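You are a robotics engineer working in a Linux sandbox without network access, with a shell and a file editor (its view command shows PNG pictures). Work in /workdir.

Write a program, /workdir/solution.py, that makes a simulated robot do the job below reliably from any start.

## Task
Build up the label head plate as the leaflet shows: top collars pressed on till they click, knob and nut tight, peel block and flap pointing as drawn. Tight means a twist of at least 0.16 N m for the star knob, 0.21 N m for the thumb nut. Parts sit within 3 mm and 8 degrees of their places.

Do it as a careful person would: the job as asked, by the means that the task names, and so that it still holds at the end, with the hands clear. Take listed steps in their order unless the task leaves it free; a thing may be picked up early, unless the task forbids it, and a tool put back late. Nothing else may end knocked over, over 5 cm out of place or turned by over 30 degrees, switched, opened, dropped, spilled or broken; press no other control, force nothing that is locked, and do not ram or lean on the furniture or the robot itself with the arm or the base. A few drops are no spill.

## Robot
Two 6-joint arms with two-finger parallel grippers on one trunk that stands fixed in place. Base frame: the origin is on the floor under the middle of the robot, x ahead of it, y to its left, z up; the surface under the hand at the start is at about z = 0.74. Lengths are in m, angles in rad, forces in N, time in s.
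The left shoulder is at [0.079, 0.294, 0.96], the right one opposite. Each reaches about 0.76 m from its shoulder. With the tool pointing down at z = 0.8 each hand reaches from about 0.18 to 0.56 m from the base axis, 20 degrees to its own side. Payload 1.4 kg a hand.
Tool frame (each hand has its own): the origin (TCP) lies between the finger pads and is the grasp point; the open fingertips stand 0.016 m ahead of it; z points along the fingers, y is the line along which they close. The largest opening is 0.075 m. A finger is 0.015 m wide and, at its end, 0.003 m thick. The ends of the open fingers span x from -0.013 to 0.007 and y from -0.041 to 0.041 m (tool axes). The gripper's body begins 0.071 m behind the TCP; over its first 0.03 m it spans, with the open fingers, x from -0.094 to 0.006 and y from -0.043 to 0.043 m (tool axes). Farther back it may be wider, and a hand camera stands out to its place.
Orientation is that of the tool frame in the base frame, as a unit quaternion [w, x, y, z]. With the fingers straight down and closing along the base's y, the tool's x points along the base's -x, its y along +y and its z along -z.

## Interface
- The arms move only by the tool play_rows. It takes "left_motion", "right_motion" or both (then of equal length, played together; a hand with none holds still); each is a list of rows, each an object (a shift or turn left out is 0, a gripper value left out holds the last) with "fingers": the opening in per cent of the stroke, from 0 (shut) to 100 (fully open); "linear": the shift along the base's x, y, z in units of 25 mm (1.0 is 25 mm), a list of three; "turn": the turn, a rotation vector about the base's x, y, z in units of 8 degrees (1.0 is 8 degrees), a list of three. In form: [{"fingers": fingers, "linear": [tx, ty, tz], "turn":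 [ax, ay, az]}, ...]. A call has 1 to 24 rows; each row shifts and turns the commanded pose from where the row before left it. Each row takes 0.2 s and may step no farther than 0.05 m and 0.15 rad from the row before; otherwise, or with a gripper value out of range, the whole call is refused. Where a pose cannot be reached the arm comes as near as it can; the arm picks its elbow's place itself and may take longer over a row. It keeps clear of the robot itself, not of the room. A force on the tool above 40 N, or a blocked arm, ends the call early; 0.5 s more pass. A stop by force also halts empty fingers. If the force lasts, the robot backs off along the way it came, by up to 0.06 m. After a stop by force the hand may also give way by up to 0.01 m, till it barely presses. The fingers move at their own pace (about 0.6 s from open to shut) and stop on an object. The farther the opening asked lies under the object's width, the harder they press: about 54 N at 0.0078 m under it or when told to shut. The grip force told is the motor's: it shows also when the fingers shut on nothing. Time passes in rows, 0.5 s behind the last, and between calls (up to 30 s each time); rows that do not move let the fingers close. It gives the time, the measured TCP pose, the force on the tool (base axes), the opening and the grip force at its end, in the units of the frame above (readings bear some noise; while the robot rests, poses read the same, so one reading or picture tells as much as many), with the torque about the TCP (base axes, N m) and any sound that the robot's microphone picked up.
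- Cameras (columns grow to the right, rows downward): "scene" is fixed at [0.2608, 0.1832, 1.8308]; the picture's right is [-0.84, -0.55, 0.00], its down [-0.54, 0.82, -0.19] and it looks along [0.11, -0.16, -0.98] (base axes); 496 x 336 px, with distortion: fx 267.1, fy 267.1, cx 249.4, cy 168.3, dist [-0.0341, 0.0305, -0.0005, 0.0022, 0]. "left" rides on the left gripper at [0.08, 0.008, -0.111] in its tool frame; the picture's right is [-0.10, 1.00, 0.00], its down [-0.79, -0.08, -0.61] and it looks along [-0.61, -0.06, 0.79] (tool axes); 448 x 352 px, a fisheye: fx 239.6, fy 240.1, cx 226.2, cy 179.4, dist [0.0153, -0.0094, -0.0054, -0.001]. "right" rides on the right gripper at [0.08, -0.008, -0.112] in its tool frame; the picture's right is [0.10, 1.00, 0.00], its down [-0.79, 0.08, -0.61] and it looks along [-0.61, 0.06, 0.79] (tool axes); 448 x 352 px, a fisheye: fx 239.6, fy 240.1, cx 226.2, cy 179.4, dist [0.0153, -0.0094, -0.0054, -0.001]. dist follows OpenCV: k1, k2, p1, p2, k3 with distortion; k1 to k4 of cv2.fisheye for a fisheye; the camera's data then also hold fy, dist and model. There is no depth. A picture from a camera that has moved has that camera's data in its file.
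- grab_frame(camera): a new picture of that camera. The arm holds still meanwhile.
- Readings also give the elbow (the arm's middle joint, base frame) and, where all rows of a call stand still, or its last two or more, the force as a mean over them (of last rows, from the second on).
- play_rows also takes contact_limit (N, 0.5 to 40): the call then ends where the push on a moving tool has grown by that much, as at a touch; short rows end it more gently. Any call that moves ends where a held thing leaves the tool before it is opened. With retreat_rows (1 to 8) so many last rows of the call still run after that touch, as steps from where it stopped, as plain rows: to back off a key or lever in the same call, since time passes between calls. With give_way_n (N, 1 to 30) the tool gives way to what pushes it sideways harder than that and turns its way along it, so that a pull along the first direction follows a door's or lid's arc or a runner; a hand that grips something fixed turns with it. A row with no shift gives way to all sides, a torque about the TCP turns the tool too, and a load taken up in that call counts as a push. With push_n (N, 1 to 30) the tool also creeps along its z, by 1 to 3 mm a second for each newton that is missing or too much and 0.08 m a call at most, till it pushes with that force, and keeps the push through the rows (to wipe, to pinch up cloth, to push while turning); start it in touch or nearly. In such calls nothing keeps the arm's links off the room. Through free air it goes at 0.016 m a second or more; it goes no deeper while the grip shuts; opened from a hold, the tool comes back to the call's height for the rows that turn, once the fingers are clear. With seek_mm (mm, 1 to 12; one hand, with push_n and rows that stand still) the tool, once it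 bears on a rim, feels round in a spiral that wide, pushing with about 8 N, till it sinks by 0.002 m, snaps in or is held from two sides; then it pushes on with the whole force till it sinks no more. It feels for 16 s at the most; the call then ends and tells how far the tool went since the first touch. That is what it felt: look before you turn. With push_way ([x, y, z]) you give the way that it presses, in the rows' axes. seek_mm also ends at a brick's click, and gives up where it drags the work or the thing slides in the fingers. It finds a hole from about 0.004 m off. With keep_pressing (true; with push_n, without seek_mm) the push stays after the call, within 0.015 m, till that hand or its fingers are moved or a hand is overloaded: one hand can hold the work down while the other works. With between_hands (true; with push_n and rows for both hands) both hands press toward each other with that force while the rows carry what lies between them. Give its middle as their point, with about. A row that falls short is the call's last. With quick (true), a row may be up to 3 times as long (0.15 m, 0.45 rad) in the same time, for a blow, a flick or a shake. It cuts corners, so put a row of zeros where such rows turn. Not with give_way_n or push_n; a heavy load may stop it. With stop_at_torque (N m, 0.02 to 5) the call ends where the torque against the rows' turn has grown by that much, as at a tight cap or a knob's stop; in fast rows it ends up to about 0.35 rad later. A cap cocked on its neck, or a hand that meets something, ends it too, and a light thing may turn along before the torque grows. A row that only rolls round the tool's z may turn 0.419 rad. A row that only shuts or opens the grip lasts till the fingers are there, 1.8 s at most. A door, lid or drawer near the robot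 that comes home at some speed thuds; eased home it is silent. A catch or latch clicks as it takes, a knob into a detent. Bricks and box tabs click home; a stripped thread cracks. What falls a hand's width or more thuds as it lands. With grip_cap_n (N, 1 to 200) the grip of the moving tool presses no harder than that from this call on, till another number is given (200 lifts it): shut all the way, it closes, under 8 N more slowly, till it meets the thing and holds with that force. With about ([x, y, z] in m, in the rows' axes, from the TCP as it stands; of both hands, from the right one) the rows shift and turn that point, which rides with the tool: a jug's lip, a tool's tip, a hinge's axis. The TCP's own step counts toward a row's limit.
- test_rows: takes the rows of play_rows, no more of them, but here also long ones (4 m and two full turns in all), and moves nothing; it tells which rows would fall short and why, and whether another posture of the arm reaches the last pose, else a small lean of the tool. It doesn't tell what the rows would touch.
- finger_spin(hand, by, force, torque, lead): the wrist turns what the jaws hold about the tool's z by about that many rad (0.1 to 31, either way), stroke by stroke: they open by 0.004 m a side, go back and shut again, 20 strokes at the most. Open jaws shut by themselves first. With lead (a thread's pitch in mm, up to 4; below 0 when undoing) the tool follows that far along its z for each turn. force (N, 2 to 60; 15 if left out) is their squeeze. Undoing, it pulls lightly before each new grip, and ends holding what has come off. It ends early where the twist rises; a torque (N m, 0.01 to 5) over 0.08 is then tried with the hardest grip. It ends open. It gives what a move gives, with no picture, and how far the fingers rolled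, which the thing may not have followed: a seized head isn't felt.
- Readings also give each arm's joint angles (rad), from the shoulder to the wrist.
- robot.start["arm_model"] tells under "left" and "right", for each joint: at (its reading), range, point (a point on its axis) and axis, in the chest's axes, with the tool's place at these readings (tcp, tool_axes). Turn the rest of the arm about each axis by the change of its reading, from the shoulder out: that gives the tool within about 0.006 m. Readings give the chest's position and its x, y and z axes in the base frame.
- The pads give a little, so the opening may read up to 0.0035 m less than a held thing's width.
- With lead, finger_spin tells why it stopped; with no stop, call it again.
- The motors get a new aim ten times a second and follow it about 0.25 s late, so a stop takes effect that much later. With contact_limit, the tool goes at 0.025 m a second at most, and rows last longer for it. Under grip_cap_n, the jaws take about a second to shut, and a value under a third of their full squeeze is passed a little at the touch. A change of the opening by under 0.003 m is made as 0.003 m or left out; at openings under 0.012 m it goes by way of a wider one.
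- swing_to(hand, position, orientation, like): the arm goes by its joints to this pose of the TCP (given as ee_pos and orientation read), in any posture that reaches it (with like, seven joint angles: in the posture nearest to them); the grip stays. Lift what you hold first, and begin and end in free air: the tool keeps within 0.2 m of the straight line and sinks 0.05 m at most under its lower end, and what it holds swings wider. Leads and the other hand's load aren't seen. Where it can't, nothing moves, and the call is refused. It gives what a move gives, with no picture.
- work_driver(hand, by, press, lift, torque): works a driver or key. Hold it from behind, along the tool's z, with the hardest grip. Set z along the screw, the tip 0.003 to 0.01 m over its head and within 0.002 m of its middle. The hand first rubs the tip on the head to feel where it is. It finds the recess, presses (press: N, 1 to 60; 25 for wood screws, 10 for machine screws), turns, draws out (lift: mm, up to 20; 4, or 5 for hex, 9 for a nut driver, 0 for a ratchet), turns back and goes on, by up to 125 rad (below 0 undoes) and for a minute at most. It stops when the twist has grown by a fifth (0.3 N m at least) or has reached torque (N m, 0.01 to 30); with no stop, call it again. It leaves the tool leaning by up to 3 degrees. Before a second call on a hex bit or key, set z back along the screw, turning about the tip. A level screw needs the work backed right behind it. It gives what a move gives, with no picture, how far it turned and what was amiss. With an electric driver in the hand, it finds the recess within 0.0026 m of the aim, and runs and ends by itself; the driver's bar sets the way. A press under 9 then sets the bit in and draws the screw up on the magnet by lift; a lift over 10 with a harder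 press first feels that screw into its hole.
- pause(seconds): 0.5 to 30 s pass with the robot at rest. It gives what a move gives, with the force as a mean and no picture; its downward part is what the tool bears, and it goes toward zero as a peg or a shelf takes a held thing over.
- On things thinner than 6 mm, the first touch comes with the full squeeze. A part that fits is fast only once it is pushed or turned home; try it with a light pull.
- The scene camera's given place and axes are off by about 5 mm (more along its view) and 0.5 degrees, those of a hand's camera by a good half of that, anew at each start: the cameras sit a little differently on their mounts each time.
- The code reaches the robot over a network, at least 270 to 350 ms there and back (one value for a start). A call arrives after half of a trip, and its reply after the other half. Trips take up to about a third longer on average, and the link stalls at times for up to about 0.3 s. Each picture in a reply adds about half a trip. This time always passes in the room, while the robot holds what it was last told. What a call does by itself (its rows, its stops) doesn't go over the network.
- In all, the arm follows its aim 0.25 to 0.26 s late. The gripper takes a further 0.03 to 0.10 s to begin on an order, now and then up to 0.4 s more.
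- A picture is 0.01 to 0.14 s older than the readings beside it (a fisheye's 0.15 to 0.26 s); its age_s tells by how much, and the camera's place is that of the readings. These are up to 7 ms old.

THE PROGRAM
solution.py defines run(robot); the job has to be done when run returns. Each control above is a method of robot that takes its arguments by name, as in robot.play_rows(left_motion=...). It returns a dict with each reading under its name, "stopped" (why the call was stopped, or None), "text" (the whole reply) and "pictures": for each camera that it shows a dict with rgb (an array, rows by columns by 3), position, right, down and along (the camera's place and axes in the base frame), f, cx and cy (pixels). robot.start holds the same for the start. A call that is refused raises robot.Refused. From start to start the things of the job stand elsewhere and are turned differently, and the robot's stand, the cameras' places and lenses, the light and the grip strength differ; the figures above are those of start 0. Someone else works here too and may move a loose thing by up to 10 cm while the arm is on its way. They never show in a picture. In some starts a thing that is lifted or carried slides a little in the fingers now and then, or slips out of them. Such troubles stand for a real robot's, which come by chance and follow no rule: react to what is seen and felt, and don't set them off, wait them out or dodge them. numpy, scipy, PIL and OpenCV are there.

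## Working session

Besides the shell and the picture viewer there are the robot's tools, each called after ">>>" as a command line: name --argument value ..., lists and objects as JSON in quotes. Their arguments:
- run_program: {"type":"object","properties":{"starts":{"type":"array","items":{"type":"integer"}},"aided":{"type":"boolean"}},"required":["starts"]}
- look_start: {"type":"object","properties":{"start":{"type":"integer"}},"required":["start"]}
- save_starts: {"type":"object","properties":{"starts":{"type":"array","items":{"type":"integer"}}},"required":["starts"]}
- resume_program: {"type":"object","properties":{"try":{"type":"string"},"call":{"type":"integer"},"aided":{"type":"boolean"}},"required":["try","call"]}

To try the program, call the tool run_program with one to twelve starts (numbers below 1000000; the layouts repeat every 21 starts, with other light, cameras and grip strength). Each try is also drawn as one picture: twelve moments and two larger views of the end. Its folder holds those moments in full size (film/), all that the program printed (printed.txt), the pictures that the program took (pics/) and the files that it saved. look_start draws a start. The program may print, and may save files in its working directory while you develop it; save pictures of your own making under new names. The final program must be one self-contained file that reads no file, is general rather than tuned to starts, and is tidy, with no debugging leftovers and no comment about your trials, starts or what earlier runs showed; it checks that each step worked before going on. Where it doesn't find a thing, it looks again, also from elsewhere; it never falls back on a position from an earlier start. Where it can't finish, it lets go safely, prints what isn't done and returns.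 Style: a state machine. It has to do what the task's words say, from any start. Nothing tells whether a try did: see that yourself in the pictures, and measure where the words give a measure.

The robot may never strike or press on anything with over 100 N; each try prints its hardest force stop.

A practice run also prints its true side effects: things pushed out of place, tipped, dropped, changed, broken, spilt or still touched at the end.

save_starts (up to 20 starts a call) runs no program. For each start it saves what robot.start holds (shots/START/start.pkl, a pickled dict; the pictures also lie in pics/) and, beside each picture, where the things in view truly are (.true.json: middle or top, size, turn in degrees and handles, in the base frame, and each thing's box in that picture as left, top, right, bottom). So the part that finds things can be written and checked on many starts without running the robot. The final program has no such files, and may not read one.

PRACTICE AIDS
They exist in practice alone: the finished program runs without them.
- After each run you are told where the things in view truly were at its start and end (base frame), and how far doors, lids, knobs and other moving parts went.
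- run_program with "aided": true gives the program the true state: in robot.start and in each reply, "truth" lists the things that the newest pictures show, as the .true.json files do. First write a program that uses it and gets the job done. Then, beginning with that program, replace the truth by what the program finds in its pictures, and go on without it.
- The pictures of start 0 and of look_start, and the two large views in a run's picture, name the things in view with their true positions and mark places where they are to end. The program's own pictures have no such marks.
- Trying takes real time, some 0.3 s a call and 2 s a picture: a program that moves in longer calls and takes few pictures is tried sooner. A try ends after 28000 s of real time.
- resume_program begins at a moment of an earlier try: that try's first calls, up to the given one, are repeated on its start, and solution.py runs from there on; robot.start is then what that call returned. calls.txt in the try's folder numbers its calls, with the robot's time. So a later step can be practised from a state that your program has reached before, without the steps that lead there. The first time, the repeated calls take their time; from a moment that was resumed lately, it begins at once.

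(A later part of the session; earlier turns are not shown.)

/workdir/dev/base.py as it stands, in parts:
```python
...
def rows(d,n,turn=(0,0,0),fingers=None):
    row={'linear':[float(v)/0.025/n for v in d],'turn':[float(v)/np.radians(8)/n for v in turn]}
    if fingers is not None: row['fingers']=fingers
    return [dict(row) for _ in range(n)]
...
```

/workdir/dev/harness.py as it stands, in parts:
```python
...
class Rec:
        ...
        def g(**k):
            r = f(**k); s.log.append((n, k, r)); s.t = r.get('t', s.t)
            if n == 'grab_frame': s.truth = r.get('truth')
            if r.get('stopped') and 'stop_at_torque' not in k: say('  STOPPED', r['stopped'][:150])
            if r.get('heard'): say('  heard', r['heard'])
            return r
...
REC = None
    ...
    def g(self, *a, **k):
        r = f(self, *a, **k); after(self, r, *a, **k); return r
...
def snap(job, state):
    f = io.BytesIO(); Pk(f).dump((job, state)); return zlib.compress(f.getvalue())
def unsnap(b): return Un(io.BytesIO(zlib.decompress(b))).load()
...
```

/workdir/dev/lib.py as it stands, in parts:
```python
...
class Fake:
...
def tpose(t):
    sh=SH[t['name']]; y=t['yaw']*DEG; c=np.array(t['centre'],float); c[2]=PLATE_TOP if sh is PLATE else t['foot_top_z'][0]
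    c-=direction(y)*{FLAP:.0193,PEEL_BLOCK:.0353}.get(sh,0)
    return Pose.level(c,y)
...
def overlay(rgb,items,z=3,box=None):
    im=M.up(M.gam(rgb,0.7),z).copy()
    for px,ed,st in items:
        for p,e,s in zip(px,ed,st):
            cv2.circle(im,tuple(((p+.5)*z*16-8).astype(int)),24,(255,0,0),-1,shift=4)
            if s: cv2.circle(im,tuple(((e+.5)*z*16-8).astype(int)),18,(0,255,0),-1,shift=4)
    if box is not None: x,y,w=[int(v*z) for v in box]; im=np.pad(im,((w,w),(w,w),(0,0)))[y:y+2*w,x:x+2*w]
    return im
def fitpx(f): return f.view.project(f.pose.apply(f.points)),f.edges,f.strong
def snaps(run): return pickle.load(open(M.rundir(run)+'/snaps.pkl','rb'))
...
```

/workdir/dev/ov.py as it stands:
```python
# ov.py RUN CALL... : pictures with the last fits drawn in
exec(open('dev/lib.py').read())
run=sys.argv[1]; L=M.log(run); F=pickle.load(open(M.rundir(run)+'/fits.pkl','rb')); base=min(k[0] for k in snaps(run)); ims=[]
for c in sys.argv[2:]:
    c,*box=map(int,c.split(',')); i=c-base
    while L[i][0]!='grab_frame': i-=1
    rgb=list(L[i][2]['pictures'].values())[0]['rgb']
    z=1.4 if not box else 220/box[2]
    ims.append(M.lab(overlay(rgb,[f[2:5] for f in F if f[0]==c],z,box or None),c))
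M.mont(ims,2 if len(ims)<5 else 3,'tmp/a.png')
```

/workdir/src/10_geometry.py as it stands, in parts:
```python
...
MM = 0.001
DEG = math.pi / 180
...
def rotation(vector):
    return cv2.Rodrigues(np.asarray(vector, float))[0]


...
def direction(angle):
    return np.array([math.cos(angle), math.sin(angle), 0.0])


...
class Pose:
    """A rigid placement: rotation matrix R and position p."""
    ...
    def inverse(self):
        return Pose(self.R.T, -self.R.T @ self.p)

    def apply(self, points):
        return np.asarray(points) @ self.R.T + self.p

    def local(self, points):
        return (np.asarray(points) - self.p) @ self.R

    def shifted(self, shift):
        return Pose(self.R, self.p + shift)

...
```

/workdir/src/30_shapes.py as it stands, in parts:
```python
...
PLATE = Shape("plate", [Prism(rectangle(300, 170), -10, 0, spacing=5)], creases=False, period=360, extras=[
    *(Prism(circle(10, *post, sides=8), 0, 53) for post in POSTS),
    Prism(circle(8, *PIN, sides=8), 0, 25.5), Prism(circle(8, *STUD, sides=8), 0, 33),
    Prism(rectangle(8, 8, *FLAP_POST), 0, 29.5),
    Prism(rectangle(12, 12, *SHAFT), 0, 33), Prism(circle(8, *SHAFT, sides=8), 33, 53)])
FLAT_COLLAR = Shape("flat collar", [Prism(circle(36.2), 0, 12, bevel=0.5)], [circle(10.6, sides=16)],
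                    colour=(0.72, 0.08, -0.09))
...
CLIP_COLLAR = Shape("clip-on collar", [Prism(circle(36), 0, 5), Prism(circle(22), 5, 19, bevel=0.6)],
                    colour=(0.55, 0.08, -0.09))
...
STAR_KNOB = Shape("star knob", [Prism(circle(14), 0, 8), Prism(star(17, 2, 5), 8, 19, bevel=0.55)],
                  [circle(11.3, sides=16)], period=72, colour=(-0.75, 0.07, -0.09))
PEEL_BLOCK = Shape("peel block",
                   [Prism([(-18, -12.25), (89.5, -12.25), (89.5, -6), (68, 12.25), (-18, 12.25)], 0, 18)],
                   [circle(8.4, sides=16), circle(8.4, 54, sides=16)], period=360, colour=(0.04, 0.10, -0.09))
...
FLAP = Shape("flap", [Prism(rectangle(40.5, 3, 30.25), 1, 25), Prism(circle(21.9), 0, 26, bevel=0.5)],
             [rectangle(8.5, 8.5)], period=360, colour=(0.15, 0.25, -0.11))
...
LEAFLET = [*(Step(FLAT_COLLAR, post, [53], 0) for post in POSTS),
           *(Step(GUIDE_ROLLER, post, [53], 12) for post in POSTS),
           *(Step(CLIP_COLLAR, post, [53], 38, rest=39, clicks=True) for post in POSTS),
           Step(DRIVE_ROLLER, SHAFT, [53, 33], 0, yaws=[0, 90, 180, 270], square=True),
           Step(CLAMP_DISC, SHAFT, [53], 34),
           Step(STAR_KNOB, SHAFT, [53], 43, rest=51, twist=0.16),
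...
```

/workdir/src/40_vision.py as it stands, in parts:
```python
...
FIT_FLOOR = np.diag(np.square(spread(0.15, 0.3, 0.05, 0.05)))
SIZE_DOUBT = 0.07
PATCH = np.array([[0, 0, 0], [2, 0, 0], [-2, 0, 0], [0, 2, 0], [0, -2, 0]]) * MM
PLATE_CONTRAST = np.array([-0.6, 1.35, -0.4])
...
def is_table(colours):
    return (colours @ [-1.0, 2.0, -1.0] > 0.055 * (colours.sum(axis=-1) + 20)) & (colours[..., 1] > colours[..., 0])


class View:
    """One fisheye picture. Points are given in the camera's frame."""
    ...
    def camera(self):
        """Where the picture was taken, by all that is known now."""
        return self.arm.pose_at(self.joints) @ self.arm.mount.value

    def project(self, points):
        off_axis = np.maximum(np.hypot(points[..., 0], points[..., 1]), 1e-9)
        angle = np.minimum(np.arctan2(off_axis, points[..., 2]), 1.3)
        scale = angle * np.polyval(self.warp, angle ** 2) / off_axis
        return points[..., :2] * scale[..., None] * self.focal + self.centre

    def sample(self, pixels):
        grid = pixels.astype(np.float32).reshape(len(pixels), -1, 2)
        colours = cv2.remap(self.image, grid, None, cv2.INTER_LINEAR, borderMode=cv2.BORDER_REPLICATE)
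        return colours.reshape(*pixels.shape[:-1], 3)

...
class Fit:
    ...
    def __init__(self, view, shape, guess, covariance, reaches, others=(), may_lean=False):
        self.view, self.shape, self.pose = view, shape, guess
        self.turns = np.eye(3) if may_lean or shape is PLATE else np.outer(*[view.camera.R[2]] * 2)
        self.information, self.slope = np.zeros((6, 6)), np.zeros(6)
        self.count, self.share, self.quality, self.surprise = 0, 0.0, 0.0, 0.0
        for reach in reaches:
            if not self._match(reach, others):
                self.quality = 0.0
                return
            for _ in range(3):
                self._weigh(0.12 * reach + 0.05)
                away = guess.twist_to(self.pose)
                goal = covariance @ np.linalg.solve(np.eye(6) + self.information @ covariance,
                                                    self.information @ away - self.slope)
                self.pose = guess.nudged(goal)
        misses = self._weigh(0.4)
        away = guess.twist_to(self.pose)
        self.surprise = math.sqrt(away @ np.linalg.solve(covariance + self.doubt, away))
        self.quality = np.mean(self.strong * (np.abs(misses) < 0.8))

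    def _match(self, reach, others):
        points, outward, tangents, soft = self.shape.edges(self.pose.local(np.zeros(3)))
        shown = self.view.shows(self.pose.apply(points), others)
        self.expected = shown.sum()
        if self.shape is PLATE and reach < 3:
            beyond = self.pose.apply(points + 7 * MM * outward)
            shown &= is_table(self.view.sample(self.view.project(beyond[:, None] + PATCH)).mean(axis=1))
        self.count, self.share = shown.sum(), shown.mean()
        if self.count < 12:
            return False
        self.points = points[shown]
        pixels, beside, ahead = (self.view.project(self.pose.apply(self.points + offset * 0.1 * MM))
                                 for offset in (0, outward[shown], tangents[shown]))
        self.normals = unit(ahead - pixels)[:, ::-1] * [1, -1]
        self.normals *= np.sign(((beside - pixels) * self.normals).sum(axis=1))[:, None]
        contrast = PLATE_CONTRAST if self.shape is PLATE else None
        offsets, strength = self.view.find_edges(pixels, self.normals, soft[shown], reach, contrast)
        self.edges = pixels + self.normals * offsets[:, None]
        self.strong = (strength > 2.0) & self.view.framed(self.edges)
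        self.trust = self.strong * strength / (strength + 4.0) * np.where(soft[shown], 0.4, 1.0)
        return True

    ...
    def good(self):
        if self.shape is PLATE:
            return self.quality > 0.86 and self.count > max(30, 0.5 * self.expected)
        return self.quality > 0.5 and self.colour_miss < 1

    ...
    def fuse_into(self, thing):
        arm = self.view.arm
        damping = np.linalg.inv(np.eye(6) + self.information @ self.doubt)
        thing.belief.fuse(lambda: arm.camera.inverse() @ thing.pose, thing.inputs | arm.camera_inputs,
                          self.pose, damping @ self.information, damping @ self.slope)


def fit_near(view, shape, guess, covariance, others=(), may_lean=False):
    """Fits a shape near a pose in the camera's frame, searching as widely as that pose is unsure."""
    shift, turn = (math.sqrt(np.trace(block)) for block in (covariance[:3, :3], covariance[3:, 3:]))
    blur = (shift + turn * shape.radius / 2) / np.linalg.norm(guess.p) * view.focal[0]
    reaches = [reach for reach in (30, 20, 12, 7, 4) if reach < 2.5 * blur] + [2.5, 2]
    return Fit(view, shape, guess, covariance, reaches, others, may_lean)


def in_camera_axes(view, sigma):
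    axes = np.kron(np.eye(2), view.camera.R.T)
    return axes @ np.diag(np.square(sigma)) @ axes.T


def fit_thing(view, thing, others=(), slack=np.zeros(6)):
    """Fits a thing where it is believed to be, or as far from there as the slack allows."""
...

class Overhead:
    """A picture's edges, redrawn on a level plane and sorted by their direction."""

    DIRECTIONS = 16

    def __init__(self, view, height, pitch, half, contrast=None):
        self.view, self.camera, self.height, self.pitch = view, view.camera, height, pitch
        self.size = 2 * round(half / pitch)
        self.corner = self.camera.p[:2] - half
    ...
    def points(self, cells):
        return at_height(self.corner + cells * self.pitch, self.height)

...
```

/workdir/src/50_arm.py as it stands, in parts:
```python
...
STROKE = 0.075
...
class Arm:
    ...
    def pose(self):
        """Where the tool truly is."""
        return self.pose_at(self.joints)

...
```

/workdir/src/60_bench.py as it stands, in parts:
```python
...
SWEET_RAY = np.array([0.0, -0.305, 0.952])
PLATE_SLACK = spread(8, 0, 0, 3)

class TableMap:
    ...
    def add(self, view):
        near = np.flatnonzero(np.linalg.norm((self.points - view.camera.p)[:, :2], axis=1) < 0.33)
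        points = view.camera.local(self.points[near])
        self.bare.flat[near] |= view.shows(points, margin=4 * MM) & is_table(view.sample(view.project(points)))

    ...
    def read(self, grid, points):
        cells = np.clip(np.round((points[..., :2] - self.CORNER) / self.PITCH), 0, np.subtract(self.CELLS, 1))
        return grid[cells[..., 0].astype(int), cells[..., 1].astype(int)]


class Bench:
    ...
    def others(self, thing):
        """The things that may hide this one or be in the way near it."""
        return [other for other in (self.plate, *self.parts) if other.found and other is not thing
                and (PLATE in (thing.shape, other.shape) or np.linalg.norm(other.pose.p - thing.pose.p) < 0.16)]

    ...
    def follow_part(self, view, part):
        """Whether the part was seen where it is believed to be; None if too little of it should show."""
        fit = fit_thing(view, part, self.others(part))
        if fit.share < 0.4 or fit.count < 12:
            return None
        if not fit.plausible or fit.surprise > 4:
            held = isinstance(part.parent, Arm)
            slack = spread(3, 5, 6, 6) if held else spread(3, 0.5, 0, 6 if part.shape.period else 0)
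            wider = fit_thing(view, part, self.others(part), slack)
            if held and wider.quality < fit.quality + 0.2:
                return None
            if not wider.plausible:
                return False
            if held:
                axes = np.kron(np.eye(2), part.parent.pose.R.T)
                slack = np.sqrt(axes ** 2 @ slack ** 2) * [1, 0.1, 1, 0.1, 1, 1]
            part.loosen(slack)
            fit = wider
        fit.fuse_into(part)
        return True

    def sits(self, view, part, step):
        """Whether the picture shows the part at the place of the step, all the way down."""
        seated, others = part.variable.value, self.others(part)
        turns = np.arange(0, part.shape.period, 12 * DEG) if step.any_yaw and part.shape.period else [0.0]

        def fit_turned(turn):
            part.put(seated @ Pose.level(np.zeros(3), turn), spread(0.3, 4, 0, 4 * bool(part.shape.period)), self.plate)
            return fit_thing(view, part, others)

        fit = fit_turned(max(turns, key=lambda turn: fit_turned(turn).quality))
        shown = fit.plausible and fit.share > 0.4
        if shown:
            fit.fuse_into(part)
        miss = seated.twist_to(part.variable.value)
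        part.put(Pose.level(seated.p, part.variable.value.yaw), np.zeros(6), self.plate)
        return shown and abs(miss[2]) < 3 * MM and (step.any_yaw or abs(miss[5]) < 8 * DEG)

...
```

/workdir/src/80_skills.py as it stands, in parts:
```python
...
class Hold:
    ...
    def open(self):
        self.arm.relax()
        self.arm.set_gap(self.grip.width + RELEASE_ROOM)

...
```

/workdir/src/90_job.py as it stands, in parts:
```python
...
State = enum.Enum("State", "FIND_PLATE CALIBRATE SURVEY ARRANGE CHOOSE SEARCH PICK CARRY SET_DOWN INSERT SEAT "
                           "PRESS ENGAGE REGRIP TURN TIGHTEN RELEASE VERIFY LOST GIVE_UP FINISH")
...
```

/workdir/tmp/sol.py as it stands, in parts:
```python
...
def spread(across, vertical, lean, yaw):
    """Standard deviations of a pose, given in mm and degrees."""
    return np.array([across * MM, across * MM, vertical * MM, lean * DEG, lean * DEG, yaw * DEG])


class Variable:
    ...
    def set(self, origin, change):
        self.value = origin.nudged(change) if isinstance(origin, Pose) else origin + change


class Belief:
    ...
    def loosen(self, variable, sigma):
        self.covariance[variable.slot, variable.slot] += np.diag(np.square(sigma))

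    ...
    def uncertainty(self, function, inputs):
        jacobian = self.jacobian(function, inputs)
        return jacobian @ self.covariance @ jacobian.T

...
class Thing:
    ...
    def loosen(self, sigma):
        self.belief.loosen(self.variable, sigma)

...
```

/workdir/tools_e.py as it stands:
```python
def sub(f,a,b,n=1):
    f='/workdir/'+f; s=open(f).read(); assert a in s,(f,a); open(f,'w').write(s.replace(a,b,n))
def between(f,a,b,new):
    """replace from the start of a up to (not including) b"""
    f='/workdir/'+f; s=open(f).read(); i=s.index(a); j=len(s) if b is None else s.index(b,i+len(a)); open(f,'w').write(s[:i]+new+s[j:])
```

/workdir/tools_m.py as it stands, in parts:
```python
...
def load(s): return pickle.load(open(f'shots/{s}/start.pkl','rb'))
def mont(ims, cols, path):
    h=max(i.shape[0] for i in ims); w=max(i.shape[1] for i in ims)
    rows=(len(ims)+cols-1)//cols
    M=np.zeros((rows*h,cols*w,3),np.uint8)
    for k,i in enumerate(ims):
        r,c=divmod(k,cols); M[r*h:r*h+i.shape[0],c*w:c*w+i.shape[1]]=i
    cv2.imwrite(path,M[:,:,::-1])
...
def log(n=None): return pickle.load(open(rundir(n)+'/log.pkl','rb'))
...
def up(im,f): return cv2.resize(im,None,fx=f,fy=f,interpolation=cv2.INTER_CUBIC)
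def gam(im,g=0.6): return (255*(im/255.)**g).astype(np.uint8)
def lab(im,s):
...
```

```bash
cd /workdir; cat > dev/dropset.py <<'E'
def dropset():
    global REC
    for s in (2,5,9,10,11,13):
        run='28_%d'%s; L=M.log(run); REC=Rec(Fake(L[0][2]))
        for key,blob in snaps(run).items():
            if key[1]!='DROP': continue
            job=unsnap(blob)[0]; k,x,ai,views,aim,tilted=job.dropped; arm=job.bench.arms[ai]; V=[]
            for c,j in views:
                v=View(arm,L[c][2]['pictures'][arm.side]); v.joints=j; v.gap=STROKE; V.append(v)
            tp=[t for t in L[key[0]][2].get('truth',[]) if 'plate' in t['name']] or [t for t in L[0][2]['truth'] if 'plate' in t['name']]
            off=(job.bench.plate.pose.p-tpose(tp[0]).p)*[1,1,0]
            yield run,key[0],job,LEAFLET[k].shape,x,V,aim,tilted,off
E
python - <<'E'
exec(open('dev/lib.py').read()); exec(open('dev/dropset.py').read())
import collections; R=collections.defaultdict(list); ims=[]
for run,c,job,sh,x,V,aim,tilted,off in dropset():
    R[sh.name].append('%s%d'%('t' if tilted else '',x['tilt']))
    if x['tilt']>3 and V:
        v=V[0]; q=v.project(v.camera.local(np.array(x['centre'])+off)); im=np.pad(M.gam(v.image.astype(np.uint8),.7),((50,50),(50,50),(0,0))); a,b=np.clip(q,0,350).astype(int)+50
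        ims.append(M.lab(M.up(im[b-36:b+36,a-36:a+36],2),'%s %d %d'%(run[3:],c,x['tilt'])))
for k,v in R.items(): print(k,sorted(v))
M.mont(ims,8,'tmp/a.png')
E
grep -h -A3 "STOPPED" runs/028*/trace.txt | cut -c1-150 | head -30; grep -h "close" runs/028*/trace.txt | grep -c False;  grep -h "see.*|" runs/028*/trace.txt | grep "|.*/n" | cut -c1-220
```

```text
guide roller ['0', '0', '0', '0', '0', '0', '0', '90', '90', '90', 't0', 't0', 't0', 't180', 't90', 't90', 't90', 't90']
clip-on collar ['0', '0', '0', '0', '0', '180', '20', 't0', 't117', 't118', 't95']
star knob ['0', '148', '180', '33', 't0', 't0']
thumb nut ['0', '0', '156', 't0', 't155', 't90']
flap ['45', 't0', 't90', 't90', 't90', 't90']
peel block ['5', '90', 't6', 't90', 't90', 't90']
drive roller ['0', '0', '90', '90', '90', '90']
flat collar ['0', '20', '25', '34', 't180', 't90']
clamp disc ['0', '180']
7
 296  660   see l plate F n56 q0.59 s1.7 err[ 3.  -0.3 -0.2] yaw-0.1 lean0/0 | flat  T n104 q0.77 s4.6 c0.3/n104 q0.80 s0.8 c0.3 err[3.  1.1 0.2] yaw0.0 lean0/0
 136  334   see l plate F n54 q0.85 s2.1 err[-0.3  2.3  0.5] yaw0.6 lean0/0 | clip- F n122 q0.01 s0.7 c1.4/n122 q0.01 s1.3 c1.4 err[-20.  -60.8   0.5] yaw-0.0 lean0/0
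 420  924   see l plate N n4 q0.00 s0.0 err[-0.3  2.3  0.1] yaw0.6 lean0/0 | clip- T n83 q0.48 s0.9 c0.2/n87 q0.69 s0.7 c0.2 err[-1.4  2.2  1. ] yaw0.0 lean5/1
 245  519   see r plate N n7 q0.00 s0.0 err[ 7.1 -2.9  0.4] yaw0.1 lean0/0 | peel  N n108 q0.47 s0.8 c1.2/n114 q0.64 s1.8 c1.3 err[ 7.  -5.7 -0.4] yaw-0.2 lean2/1
 360  768   see l plate T n54 q0.98 s1.5 err[ 7.1 -2.9  0.4] yaw0.2 lean0/0 | clip- T n120 q0.50 s2.6 c0.1/n120 q0.57 s0.5 c0.1 err[ 9.2 -4.   0.5] yaw-0.0 lean0/0
 321  726   see r plate N n0 q0.00 s0.0 err[-5.6  5.5 -0.1] yaw0.1 lean0/0 | clamp F n102 q0.49 s0.6 c0.5/n102 q0.48 s0.2 c0.5 err[-3.6  5.8  0.5] yaw0.0 lean0/0
```

View /workdir/tmp/a.png

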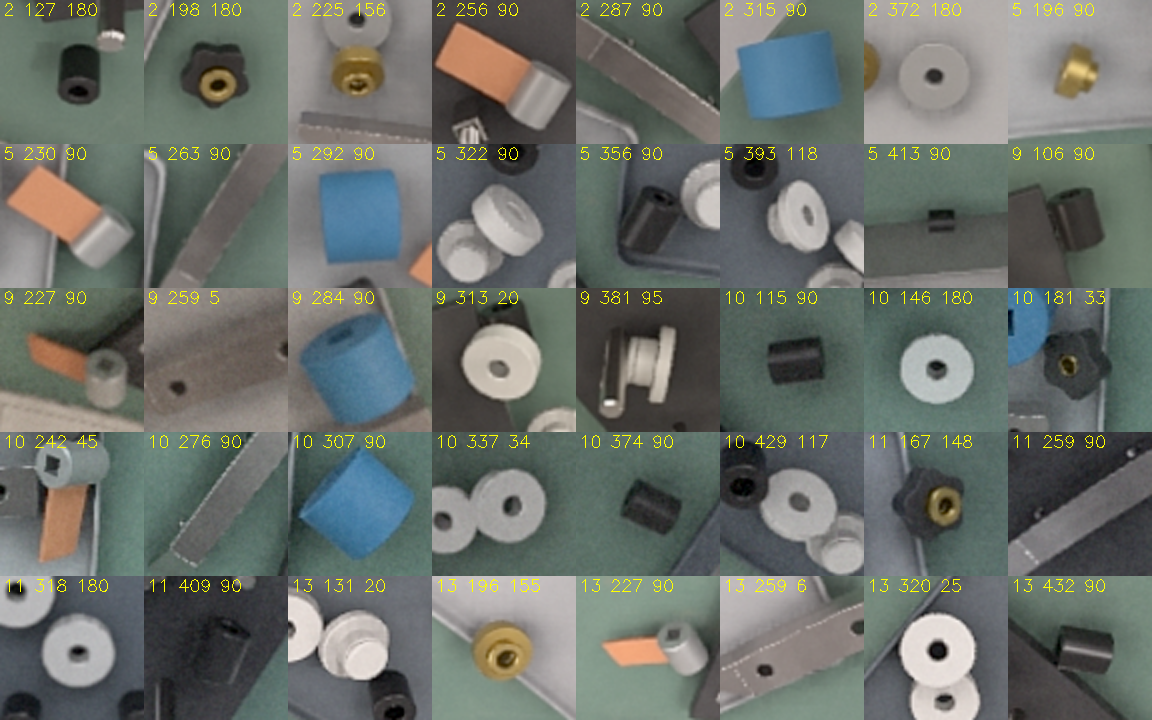

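```bash
cd /workdir && grep -B3 "close False" runs/028*/trace.txt | sed 's/runs\/028_start//; s/\/trace.txt//; s/see [lr] plate.*|//' | cut -c1-150; grep -h "close True" runs/02[678]*/trace.txt | awk '{print $5}' | sort | uniq -c | awk '{printf "%s:%s ", $2,$1}'; echo; grep "plate F" runs/028*/trace.txt | cut -c1-140 | head -20
```

```text
10- 377  800   stock flar flar guer clar clar
10- 380  805    clip- T n121 q0.80 s1.0 c0.1 err[ 5.3 -2.7  0.5] yaw-0.0 lean0/0
10- 383  808    clip- T n121 q0.79 s0.5 c0.3 err[ 5.2 -2.8  0.5] yaw-0.0 lean0/0
10: 384  811   close False gap33.5 
--
10- 389  819   stock flar flar guer clar clar
10- 391  824    clip- T n121 q0.80 s2.6 c0.1 err[ 4.2 -4.3  0.5] yaw0.0 lean0/0
10- 394  827    clip- T n120 q0.75 s0.7 c0.3 err[ 4.1 -4.4  0.5] yaw0.0 lean0/0
10: 396  832   close False gap33.5 
--
11- 349  766   stock flar flar flar guer guer clar clar clar
11- 351  771    clip- T n122 q0.75 s0.7 c0.3 err[ 4.4 -0.3  0.5] yaw-0.0 lean0/0
11- 353  774    clip- T n122 q0.79 s1.6 c0.5 err[ 4.3 -0.2  0.7] yaw-0.0 lean0/0
11: 355  778   close False gap33.6 
--
11- 360  786   stock flar flar flar guer guer clar clar clar
11- 363  792    clip- T n122 q0.74 s0.5 c0.2 err[ 5.  -1.   0.5] yaw0.0 lean0/0
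11- 365  796    clip- T n122 q0.75 s1.3 c0.5 err[ 5.1 -1.   0.5] yaw0.0 lean0/0
11: 367  800   close False gap33.2 
--
11- 371  808   stock flar flar flar guer guer clar clar clar
11- 374  813    clip- T n122 q0.73 s2.2 c0.2 err[ 4.2 -0.1  0.6] yaw0.0 lean0/0
11- 376  817    clip- T n122 q0.75 s0.8 c0.5 err[ 4.2 -0.1  0.7] yaw0.0 lean0/0
11: 378  821   close False gap33.6 
--
5- 358  763   stock flar flar guer guer clar clar clar stob
5- 360  768    clip- T n120 q0.50 s2.6 c0.1/n120 q0.57 s0.5 c0.1 err[ 9.2 -4.   0.5] yaw-0.0 lean0/0
5- 362  771    clip- T n120 q0.52 s2.0 c0.3 err[ 9.2 -4.1  0.5] yaw-0.0 lean0/0
5: 364  775   close False gap33.4 
--
9- 108  268   stock flar flar flar guer guer clar clar clar drer clsc stob peck thut flap
9- 110  273    clip- T n122 q0.79 s1.0 c0.2 err[-6.7  6.9  0.6] yaw-0.0 lean0/0
9- 112  277    clip- T n122 q0.79 s1.2 c0.4 err[-6.7  6.8  0.6] yaw-0.0 lean0/0
9: 114  281   close False gap33.3 
gap20.3:4 gap20.4:4 gap20.5:3 gap20.6:8 gap20.7:4 gap20.8:6 gap20.9:6 gap21.1:1 gap21.2:2 gap21.3:2 gap21.4:2 gap21.5:15 gap21.6:9 gap21.7:8 gap21.8:7 gap21.9:3 gap22.0:1 gap23.5:1 gap23.6:1 gap23.7:1 gap23.8:6 gap26.1:1 gap26.2:2 gap26.4:1 gap26.5:1 gap26.7:2 gap26.8:1 gap26.9:1 gap31.9:1 gap32.1:1 gap32.7:2 gap32.8:2 gap33.9:3 gap34.0:6 gap34.2:4 gap34.3:7 gap34.5:3 gap34.6:2 gap34.7:10 gap34.8:3 gap35.0:1 gap35.1:2 gap35.4:1 gap35.5:1 gap35.6:2 gap35.7:1 gap42.6:2 gap42.7:1 gap42.8:5 gap42.9:2 
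runs/028_start10/trace.txt:   4   10   see r plate F n137(146) q0.53 s4.2/n55 q1.00 s1.3 err[-334.  187. -755.] yaw15.0 lean0/0
runs/028_start10/trace.txt:   7   15   see r plate F n100(143) q0.54 s1.8/n103(142) q0.44 s1.9 err[-334.  187. -755.] yaw15.0 lean0/0
runs/028_start10/trace.txt:  16   31   see r plate F n163 q0.86 s1.7/n163 q0.85 s0.7 err[13.1 -4.  -0. ] yaw-1.0 lean0/0
runs/028_start10/trace.txt:  31   68   see l plate F n164(168) q0.82 s1.1/n129(157) q0.33 s5.3 err[12.9 -2.9 -0. ] yaw-1.5 lean0/0
runs/028_start10/trace.txt:  40   89   see l plate F n142 q0.77 s2.3/n144 q0.79 s1.3 err[ 0.2 -3.  -0. ] yaw-1.1 lean0/0
runs/028_start10/trace.txt:  43   93   see l plate F n145 q0.81 s1.8/n146 q0.79 s0.4 err[ 0.2 -3.  -0. ] yaw-1.1 lean0/0
runs/028_start10/trace.txt:  73  181   see l plate F n160 q0.82 s2.2/n160 q0.82 s1.0 err[ 0.6 -3.5  0.3] yaw-0.8 lean0/0
runs/028_start10/trace.txt:  76  188   see l plate F n78(83) q0.69 s1.0/n79(83) q0.70 s0.6 err[ 0.6 -3.5  0.3] yaw-0.8 lean0/0
runs/028_start10/trace.txt: 102  250 DROP guide roller False from [295.9 -54.8 868. ] to [318. -31. 752.] tilt 90 foot 0.738 overplate False
runs/028_start10/trace.txt: 105  253   see l plate F n132 q0.84 s0.6/n132 q0.84 s0.4 err[ 0.6 -3.7  0.3] yaw-0.8 lean0/0
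runs/028_start10/trace.txt: 112  270   see l plate F n92 q0.86 s1.0/n92 q0.86 s0.5 err[ 0.8 -3.8  0.3] yaw-0.8 lean0/0
runs/028_start10/trace.txt: 115  276   see l plate F n136 q0.82 s1.3/n136 q0.82 s0.5 err[ 0.8 -3.8  0.3] yaw-0.8 lean0/0
runs/028_start10/trace.txt: 130  307 DROP clip-on collar False from [301.7 -43.8 869.5] to [275. -28. 749.] tilt 180 foot 0.74 overplate Fal
runs/028_start10/trace.txt: 139  331   see r plate F n57 q0.68 s0.6/n57 q0.68 s0.3 err[ 0.9 -3.8  0.3] yaw-0.8 lean0/0
runs/028_start10/trace.txt: 143  341   see r plate F n141 q0.84 s1.7/n141 q0.84 s1.3 err[ 0.9 -3.8  0.3] yaw-0.8 lean0/0
runs/028_start10/trace.txt: 168  387 DROP star knob False from [ 389.5 -400.3  870.1] to [ 388. -402.  757.] tilt 33 foot 0.737 overplate Fa
runs/028_start10/trace.txt: 217  482   see r plate F n62 q0.85 s1.5 err[ 1.1 -3.9  0.3] yaw-0.7 lean0/0 | flap T n127 q0.83 s1.1 c0.2 err[ 1
runs/028_start10/trace.txt: 229  500 DROP flap False from [ 459.4 -369.3  870.1] to [ 434. -414.  758.] tilt 45 foot 0.737 overplate False
runs/028_start10/trace.txt: 262  563 DROP peel block True from [ 350.1 -333.5  862.6] to [ 350. -327.  752.] tilt 90 foot 0.74 overplate Fal
runs/028_start10/trace.txt: 273  587   see r plate F n64 q0.83 s1.2/n63 q0.81 s0.4 err[ 1.2 -3.9  0.4] yaw-0.7 lean0/0
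```

```bash
cd /workdir && python dev/ov.py 28_10 16 43 139 143; grep -c "plate F" runs/02[78]*/trace.txt; grep -c "plate T" runs/02[78]*/trace.txt; python - <<'E'
exec(open('dev/lib.py').read())
for run,c in [('28_10',383),('28_11',353),('28_5',362),('28_9',112)]:
    L=M.log(run); r=L[c+1][2]
    for s in ('left','right'):
        w,x,y,z=r[s+'_orientation']; R=Rotation.from_quat([x,y,z,w]).as_matrix(); print(run,s,r[s+'_ee_pos'],np.degrees(np.arccos(-R[2,2])).round(),r[s+'_ft_force'])
E
```

```text
runs/027_start0/trace.txt:22
runs/027_start1/trace.txt:5
runs/027_start4/trace.txt:4
runs/027_start8/trace.txt:19
runs/028_start10/trace.txt:37
runs/028_start11/trace.txt:19
runs/028_start13/trace.txt:14
runs/028_start2/trace.txt:30
runs/028_start5/trace.txt:11
runs/028_start9/trace.txt:18
runs/027_start0/trace.txt:107
runs/027_start1/trace.txt:136
runs/027_start4/trace.txt:154
runs/027_start8/trace.txt:165
runs/028_start10/trace.txt:57
runs/028_start11/trace.txt:78
runs/028_start13/trace.txt:94
runs/028_start2/trace.txt:79
runs/028_start5/trace.txt:89
runs/028_start9/trace.txt:85
28_10 left [0.5561, 0.1423, 0.7675] 18.0 [1.3, -1.0, 0.5]
28_10 right [0.1766, -0.5391, 0.9494] 4.0 [0.5, -0.9, 0.6]
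28_11 left [0.5998, 0.1369, 0.7617] 26.0 [-3.3, 0.9, 1.4]
28_11 right [0.1767, -0.553, 0.9496] 2.0 [0.0, -0.5, -0.4]
28_5 left [0.5615, 0.2594, 0.7631] 13.0 [-1.8, -0.5, 0.1]
28_5 right [0.1758, -0.5435, 0.9473] 2.0 [0.3, -1.0, -0.2]
28_9 left [0.6192, 0.2846, 0.7702] 24.0 [0.7, -0.5, 0.6]
28_9 right [0.1741, -0.5578, 0.9477] 4.0 [0.3, -0.3, 0.0]
```

View /workdir/tmp/a.png

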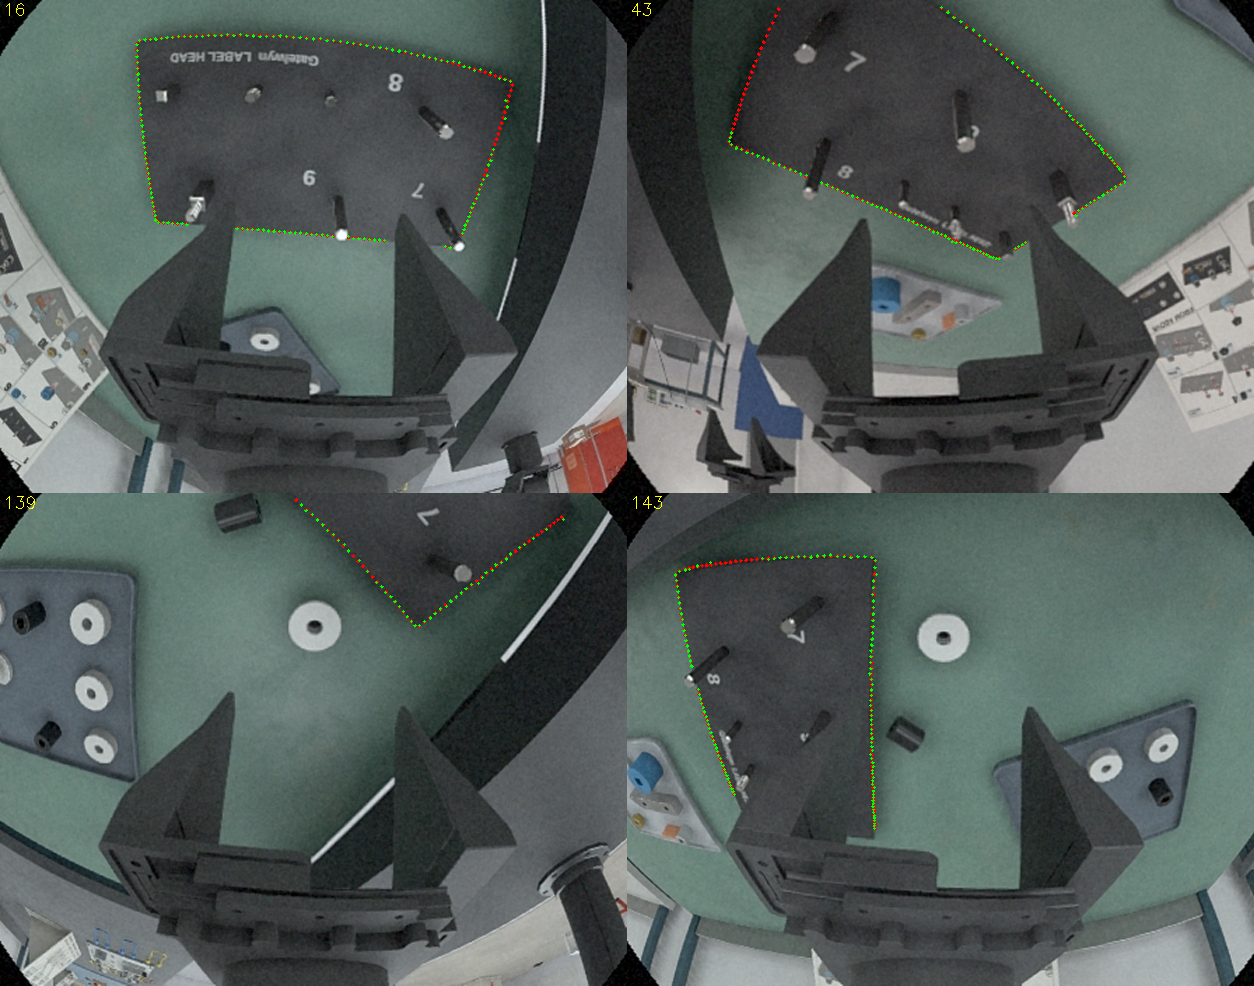

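```bash
cd /workdir && cat > dev/snapset.py <<'E'
def snapset(pats, states=None):
    """jobs whose last call was a picture, with that view"""
    global REC
    for pat in pats:
      for d in sorted(glob.glob('runs/%03d_start*'%pat)):
        L=pickle.load(open(d+'/log.pkl','rb')); REC=Rec(Fake(L[0][2])); seen=set()
        for key,blob in pickle.load(open(d+'/snaps.pkl','rb')).items():
            c=key[0]
            if c in seen or L[c][0]!='grab_frame' or L[c][1]['camera']=='scene' or (states and key[1] not in states): continue
            seen.add(c); job=unsnap(blob)[0]; arm=next(a for a in job.bench.arms if a.side==L[c][1]['camera'])
            if not arm.calibrated: continue
            yield d[6:].replace('_start','_'),c,key[1],job,View(arm,L[c][2]['pictures'][arm.side]),L[c][2].get('truth')
E
cat > dev/t_pl.py <<'E'
os_=__import__('os'); exec(open('dev/lib.py').read()); exec(open('dev/snapset.py').read())
rng=np.random.default_rng(0); rows=[]
for run,c,st,job,v,truth in snapset([27,28]):
    b=job.bench; p=b.plate; f=fit_thing(v,p,b.others(p)); LASTFIT.clear()
    if f.expected<35: continue
    ok=f.good and f.surprise<4.5; keep_=p.variable.value
    p.variable.value=keep_.shifted(direction(rng.uniform(0,6.3))*rng.uniform(8,40)*MM); g=fit_thing(v,p,b.others(p))
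    rows.append((ok,g.good and g.surprise<4.5 and g.expected>=35))
    if not ok: print(run,c,st,'n%d(%d) q%.2f s%.1f'%(f.count,f.expected,f.quality,f.surprise),end=' ; ')
    if rows[-1][1]: print('\nFALSE',run,c,'n%d(%d) q%.2f'%(g.count,g.expected,g.quality),(p.variable.value.p-keep_.p)*1e3)
print('\n',len(rows),np.mean(rows,0))
E
python - <<'E'
from tools_e import *
between('src/40_vision.py','''        if self.shape is PLATE and reach < 3:''','''        self.count, self.share''','''        if self.shape is PLATE and reach < 3 and shown.any():
            within, beyond = (self.view.sample(self.view.project(self.pose.apply(points + side * outward)[:, None] + PATCH))
                              .mean(axis=1) for side in (-7 * MM, 7 * MM))
            shown &= is_table(beyond) & (is_table(within) | ((beyond - within) @ PLATE_CONTRAST > 12))
''')
sub('src/40_vision.py','self.count > max(30, 0.5 * self.expected)','self.count > max(25, 0.35 * self.expected)')
E
python dev/t_pl.py
```

```text
FALSE 27_8 995 n33(72) q0.94 [  0.02 -10.77   0.  ]

FALSE 28_2 198 n35(42) q0.91 [-15.4  -13.15   0.  ]
28_2 225 DROP n44(45) q0.84 s0.5 ; 
 284 [1.   0.01]
```

```bash
cd /workdir && cat > dev/t_hand.py <<'E'
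exec(open('dev/lib.py').read()); exec(open('dev/snapset.py').read())
import collections; R=collections.defaultdict(list); ims=[]
for run,c,st,job,v,truth in snapset([27],('CARRY','INSERT','SEAT')):
    if not job.hold or job.visits[State[st]]>1: continue
    b=job.bench; p=job.hold.part; f=fit_thing(v,p,b.others(p)); LASTFIT.clear()
    R[p.shape.name].append(f.quality)
    if st=='INSERT' and len([1 for n,_ in ims if n==p.shape.name])<2 and p.shape not in(FLAT_COLLAR,STAR_KNOB,CLIP_COLLAR) or (p.shape is FLAP and st=='CARRY' and run=='027_8'):
        q=v.project(f.pose.apply(p.shape.middle)); w=55 if p.shape is not PEEL_BLOCK else 95
        ims.append((p.shape.name,M.lab(overlay(v.image.astype(np.uint8),[fitpx(f)],150/w,(q[0],q[1],w)),'%s %d %.2f'%(run,c,f.quality))))
for k,v in R.items(): print(k,np.sort(v))
M.mont([i for _,i in ims],4,'tmp/a.png')
E
python dev/t_hand.py
```

```text
flat collar [0.59 0.66 0.66 0.66 0.7  0.7  0.71 0.72 0.72 0.73 0.73 0.73 0.73 0.74 0.74 0.74 0.74 0.75 0.75 0.75 0.77 0.77 0.77 0.77]
guide roller [0.5  0.52 0.52 0.53 0.53 0.54 0.56 0.57 0.59 0.61 0.67 0.67 0.7  0.7  0.72 0.73 0.74 0.74 0.78 0.79 0.82 0.84 0.85 0.86]
clip-on collar [0.47 0.5  0.5  0.51 0.51 0.51 0.53 0.53 0.55 0.56 0.57 0.58 0.58 0.6  0.6  0.64 0.65 0.66 0.68 0.69 0.73 0.73 0.73 0.75]
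drive roller [0.69 0.7  0.71 0.72 0.72 0.77 0.8  0.84]
clamp disc [0.48 0.62 0.64 0.64 0.67 0.67 0.68 0.75]
star knob [0.63 0.71 0.73 0.73 0.76 0.79 0.82]
peel block [0.58 0.65 0.68 0.73 0.76 0.79]
thumb nut [0.58 0.7  0.7  0.74 0.78]
flap [0.65 0.79 0.91]
```

View /workdir/tmp/a.png

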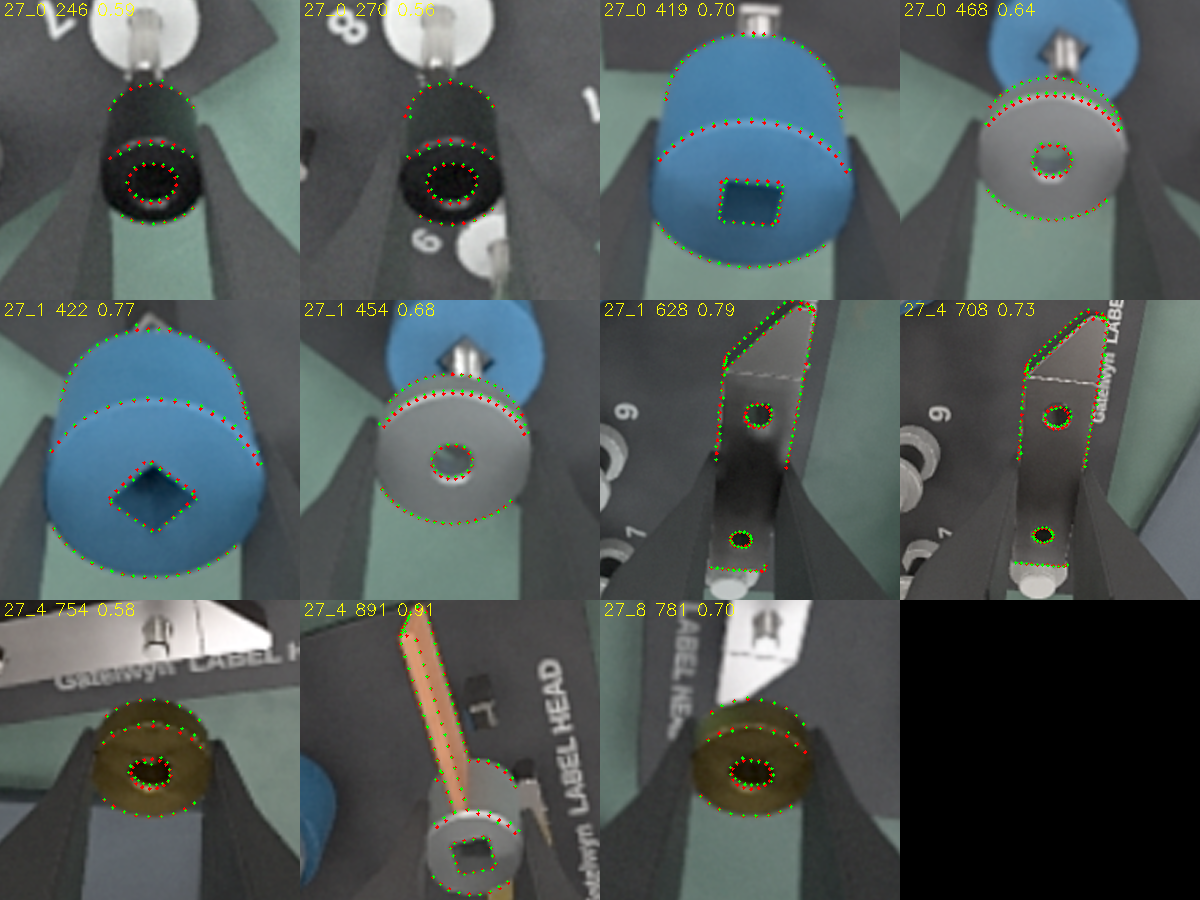

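```bash
cd /workdir && python - <<'E'
from tools_e import *
sub('src/40_vision.py','''        self.quality = np.mean(self.strong * (np.abs(misses) < 0.8))''','''        self.quality = np.average(self.strong & (np.abs(misses) < 0.8 + 0.5 * self.soft), weights=1 - 0.6 * self.soft)''')
sub('src/40_vision.py','''        self.points = points[shown]
''','''        self.points, self.soft = points[shown], soft[shown]
''')
sub('src/40_vision.py','self.normals, soft[shown], reach','self.normals, self.soft, reach')
sub('src/40_vision.py','np.where(soft[shown], 0.4, 1.0)','(1 - 0.6 * self.soft)')
between('src/60_bench.py','''        fit = fit_thing(view, part, self.others(part))
        if fit.share < 0.4''','''    def sits(''','''        others, held = self.others(part), isinstance(part.parent, Arm)
        fit, slack = fit_thing(view, part, others), np.zeros(6)
        if fit.share < 0.25 or fit.count < 12:
            return None
        for wider in SLIPS if held else [NUDGE]:
            if fit.quality < 0.8 or fit.surprise > 4:
                moved = fit_thing(view, part, others, wider)
                if moved.plausible and moved.quality > fit.quality + (0.15 if fit.surprise < 4 else -0.05):
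                    fit, slack = moved, wider
        if fit.plausible:
            part.loosen(slack)
            fit.fuse_into(part)
        return fit.plausible

''')
sub('src/60_bench.py','PLATE_SLACK = spread(8, 0, 0, 3)','''PLATE_SLACK, NUDGE = spread(8, 0, 0, 3), spread(3, 0.5, 0, 6)
SLIPS = [np.array([4 * MM, 0.3 * MM, 5 * MM, 0, 0, 0]), np.array([4 * MM, 0.3 * MM, 5 * MM, 0, 10 * DEG, 4 * DEG])]''')
between('src/40_vision.py','def in_camera_axes','class Overhead','''def in_camera_axes(view, sigma, frame=None):
    """The covariance of a pose with these standard deviations along a frame's axes, or else the table's."""
    axes = np.kron(np.eye(2), view.camera.R.T @ (frame.pose.R if frame else np.eye(3)))
    return axes @ np.diag(np.square(sigma)) @ axes.T


def fit_thing(view, thing, others=(), slack=np.zeros(6)):
    """Fits a thing where it is believed to be, or as far from there as the slack allows."""
    def relative():
        return view.arm.camera.inverse() @ thing.pose

    covariance = thing.belief.uncertainty(relative, thing.inputs | view.arm.camera_inputs)
    covariance += in_camera_axes(view, slack, thing.parent)
    return fit_near(view, thing.shape, relative(), covariance, others, slack[4] > 0 or thing.pose.lean > TIPPED)


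''')
sub('src/40_vision.py','SIZE_DOUBT = 0.07','SIZE_DOUBT = 0.07\nTIPPED = 7 * DEG')
E
cat > dev/t_slip.py <<'E'
exec(open('dev/lib.py').read()); exec(open('dev/snapset.py').read())
import collections; R=collections.defaultdict(list); rng=np.random.default_rng(0)
for run,c,st,job,v,truth in snapset([27],('CARRY','INSERT')):
    if not job.hold or job.visits[State[st]]>1: continue
    blob=snap(job,State.CARRY)
    for kind,(sh,ro) in dict(none=(0,0),slide3=(3,0),slide7=(7,0),rot=(3,12)).items():
        job=unsnap(blob)[0]; b=job.bench; p=job.hold.part; arm=job.hold.arm; v.arm=arm; true=p.variable.value
        a=rng.normal(0,.5); tw=np.r_[-np.sin(a)*sh*MM,0,-np.cos(a)*sh*MM,0,ro*DEG*rng.choice([-1,1]),0]
        g=true.apply(job.hold.grip.point); p.variable.value=Pose(rotation(tw[3:])@true.R,g+rotation(tw[3:])@(true.p-g)+tw[:3])
        q=fit_thing(v,p,b.others(p)).quality; r=b.follow_part(v,p); LASTFIT.clear(); e=true.inverse()@p.variable.value
        R[p.shape.name,kind].append((q,np.linalg.norm(e.p[:2])*1e3,abs(e.p[2])*1e3,e.lean/DEG))
for k,v in sorted(R.items()): v=np.array(v); print('%-15s %-7s q %.2f..%.2f'%(*k,v[:,0].min(),v[:,0].max()),'median',np.median(v[:,1:],0).round(1),'max',v[:,1:].max(0).round(1))
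E
python dev/t_slip.py
```

```text
clamp disc      none    q 0.64..0.96 median [0.  0.1 0. ] max [0.2 0.3 0. ]
clamp disc      rot     q 0.41..0.82 median [ 0.6  1.1 11.6] max [ 2.5  3.7 12.7]
clamp disc      slide3  q 0.22..0.88 median [0.6 1.4 0. ] max [7.4 8.8 3.2]
clamp disc      slide7  q 0.03..0.63 median [1.9 1.4 0. ] max [ 8.7  9.3 20.5]
clip-on collar  none    q 0.66..0.88 median [0.1 0.1 0. ] max [0.8 0.5 0.1]
clip-on collar  rot     q 0.19..0.75 median [ 1.6  1.8 11.1] max [ 4.5  4.6 12.6]
clip-on collar  slide3  q 0.21..0.88 median [1.4 1.5 0. ] max [2.3 3.1 0. ]
clip-on collar  slide7  q 0.20..0.76 median [1.7 1.5 0. ] max [5.  6.5 4.6]
drive roller    none    q 0.87..0.97 median [0. 0. 0.] max [0.1 0.1 0. ]
drive roller    rot     q 0.19..0.63 median [0.4 0.4 1.4] max [ 1.8  1.2 11.2]
drive roller    slide3  q 0.04..0.90 median [0.2 0.3 0. ] max [1.1 2.  0. ]
drive roller    slide7  q 0.03..0.65 median [0.4 0.6 0. ] max [1.1 1.5 0. ]
flap            none    q 0.85..0.95 median [0.  0.2 0. ] max [0.4 0.2 0. ]
flap            rot     q 0.28..0.45 median [1.1 0.4 2.5] max [ 2.9  3.3 12. ]
flap            slide3  q 0.57..0.94 median [1.1 1.9 0. ] max [2.  2.3 0. ]
flap            slide7  q 0.45..0.79 median [0.2 0.1 0. ] max [4.2 4.3 0.1]
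flat collar     none    q 0.83..0.97 median [0.1 0.1 0. ] max [0.2 0.2 0. ]
flat collar     rot     q 0.13..0.61 median [0.2 0.3 2.1] max [ 1.9  2.3 11.7]
flat collar     slide3  q 0.06..0.98 median [0.5 0.6 0. ] max [1.4 2.6 0. ]
flat collar     slide7  q 0.06..0.85 median [0.7 1.  0. ] max [5.5 5.2 5.2]
guide roller    none    q 0.67..0.98 median [0.  0.1 0. ] max [0.3 0.1 0. ]
guide roller    rot     q 0.19..0.54 median [0.5 0.9 2.4] max [ 5.6  7.2 12.1]
guide roller    slide3  q 0.00..0.95 median [0.4 0.4 0. ] max [2.4 2.  0. ]
guide roller    slide7  q 0.03..0.61 median [0.4 0.7 0. ] max [5.1 6.6 0. ]
peel block      none    q 0.63..0.83 median [0.1 0.1 0. ] max [0.7 0.6 2.1]
peel block      rot     q 0.29..0.80 median [1.1 1.3 2.6] max [ 5.4 10.4 12.4]
peel block      slide3  q 0.32..0.65 median [0.5 0.6 0. ] max [1.6 2.6 2.2]
peel block      slide7  q 0.26..0.50 median [2.3 3.5 0. ] max [ 6.7  8.  16.3]
star knob       none    q 0.71..0.94 median [0.  0.1 0. ] max [0.1 0.1 0. ]
star knob       rot     q 0.20..0.54 median [ 3.1  1.  11.6] max [ 3.7  2.  11.8]
star knob       slide3  q 0.06..0.94 median [0.4 0.7 0. ] max [1.2 2.5 0. ]
star knob       slide7  q 0.20..0.57 median [0.7 1.1 0. ] max [0.8 1.4 0. ]
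thumb nut       none    q 0.87..0.99 median [0.  0.1 0. ] max [0.3 0.4 0. ]
thumb nut       rot     q 0.21..0.61 median [ 4.5  2.7 11.6] max [ 4.7  2.8 11.7]
thumb nut       slide3  q 0.04..0.96 median [0.4 0.5 0. ] max [1.7 2.2 0. ]
thumb nut       slide7  q 0.05..0.58 median [0.4 0.5 0. ] max [1.4 1.8 0. ]
```

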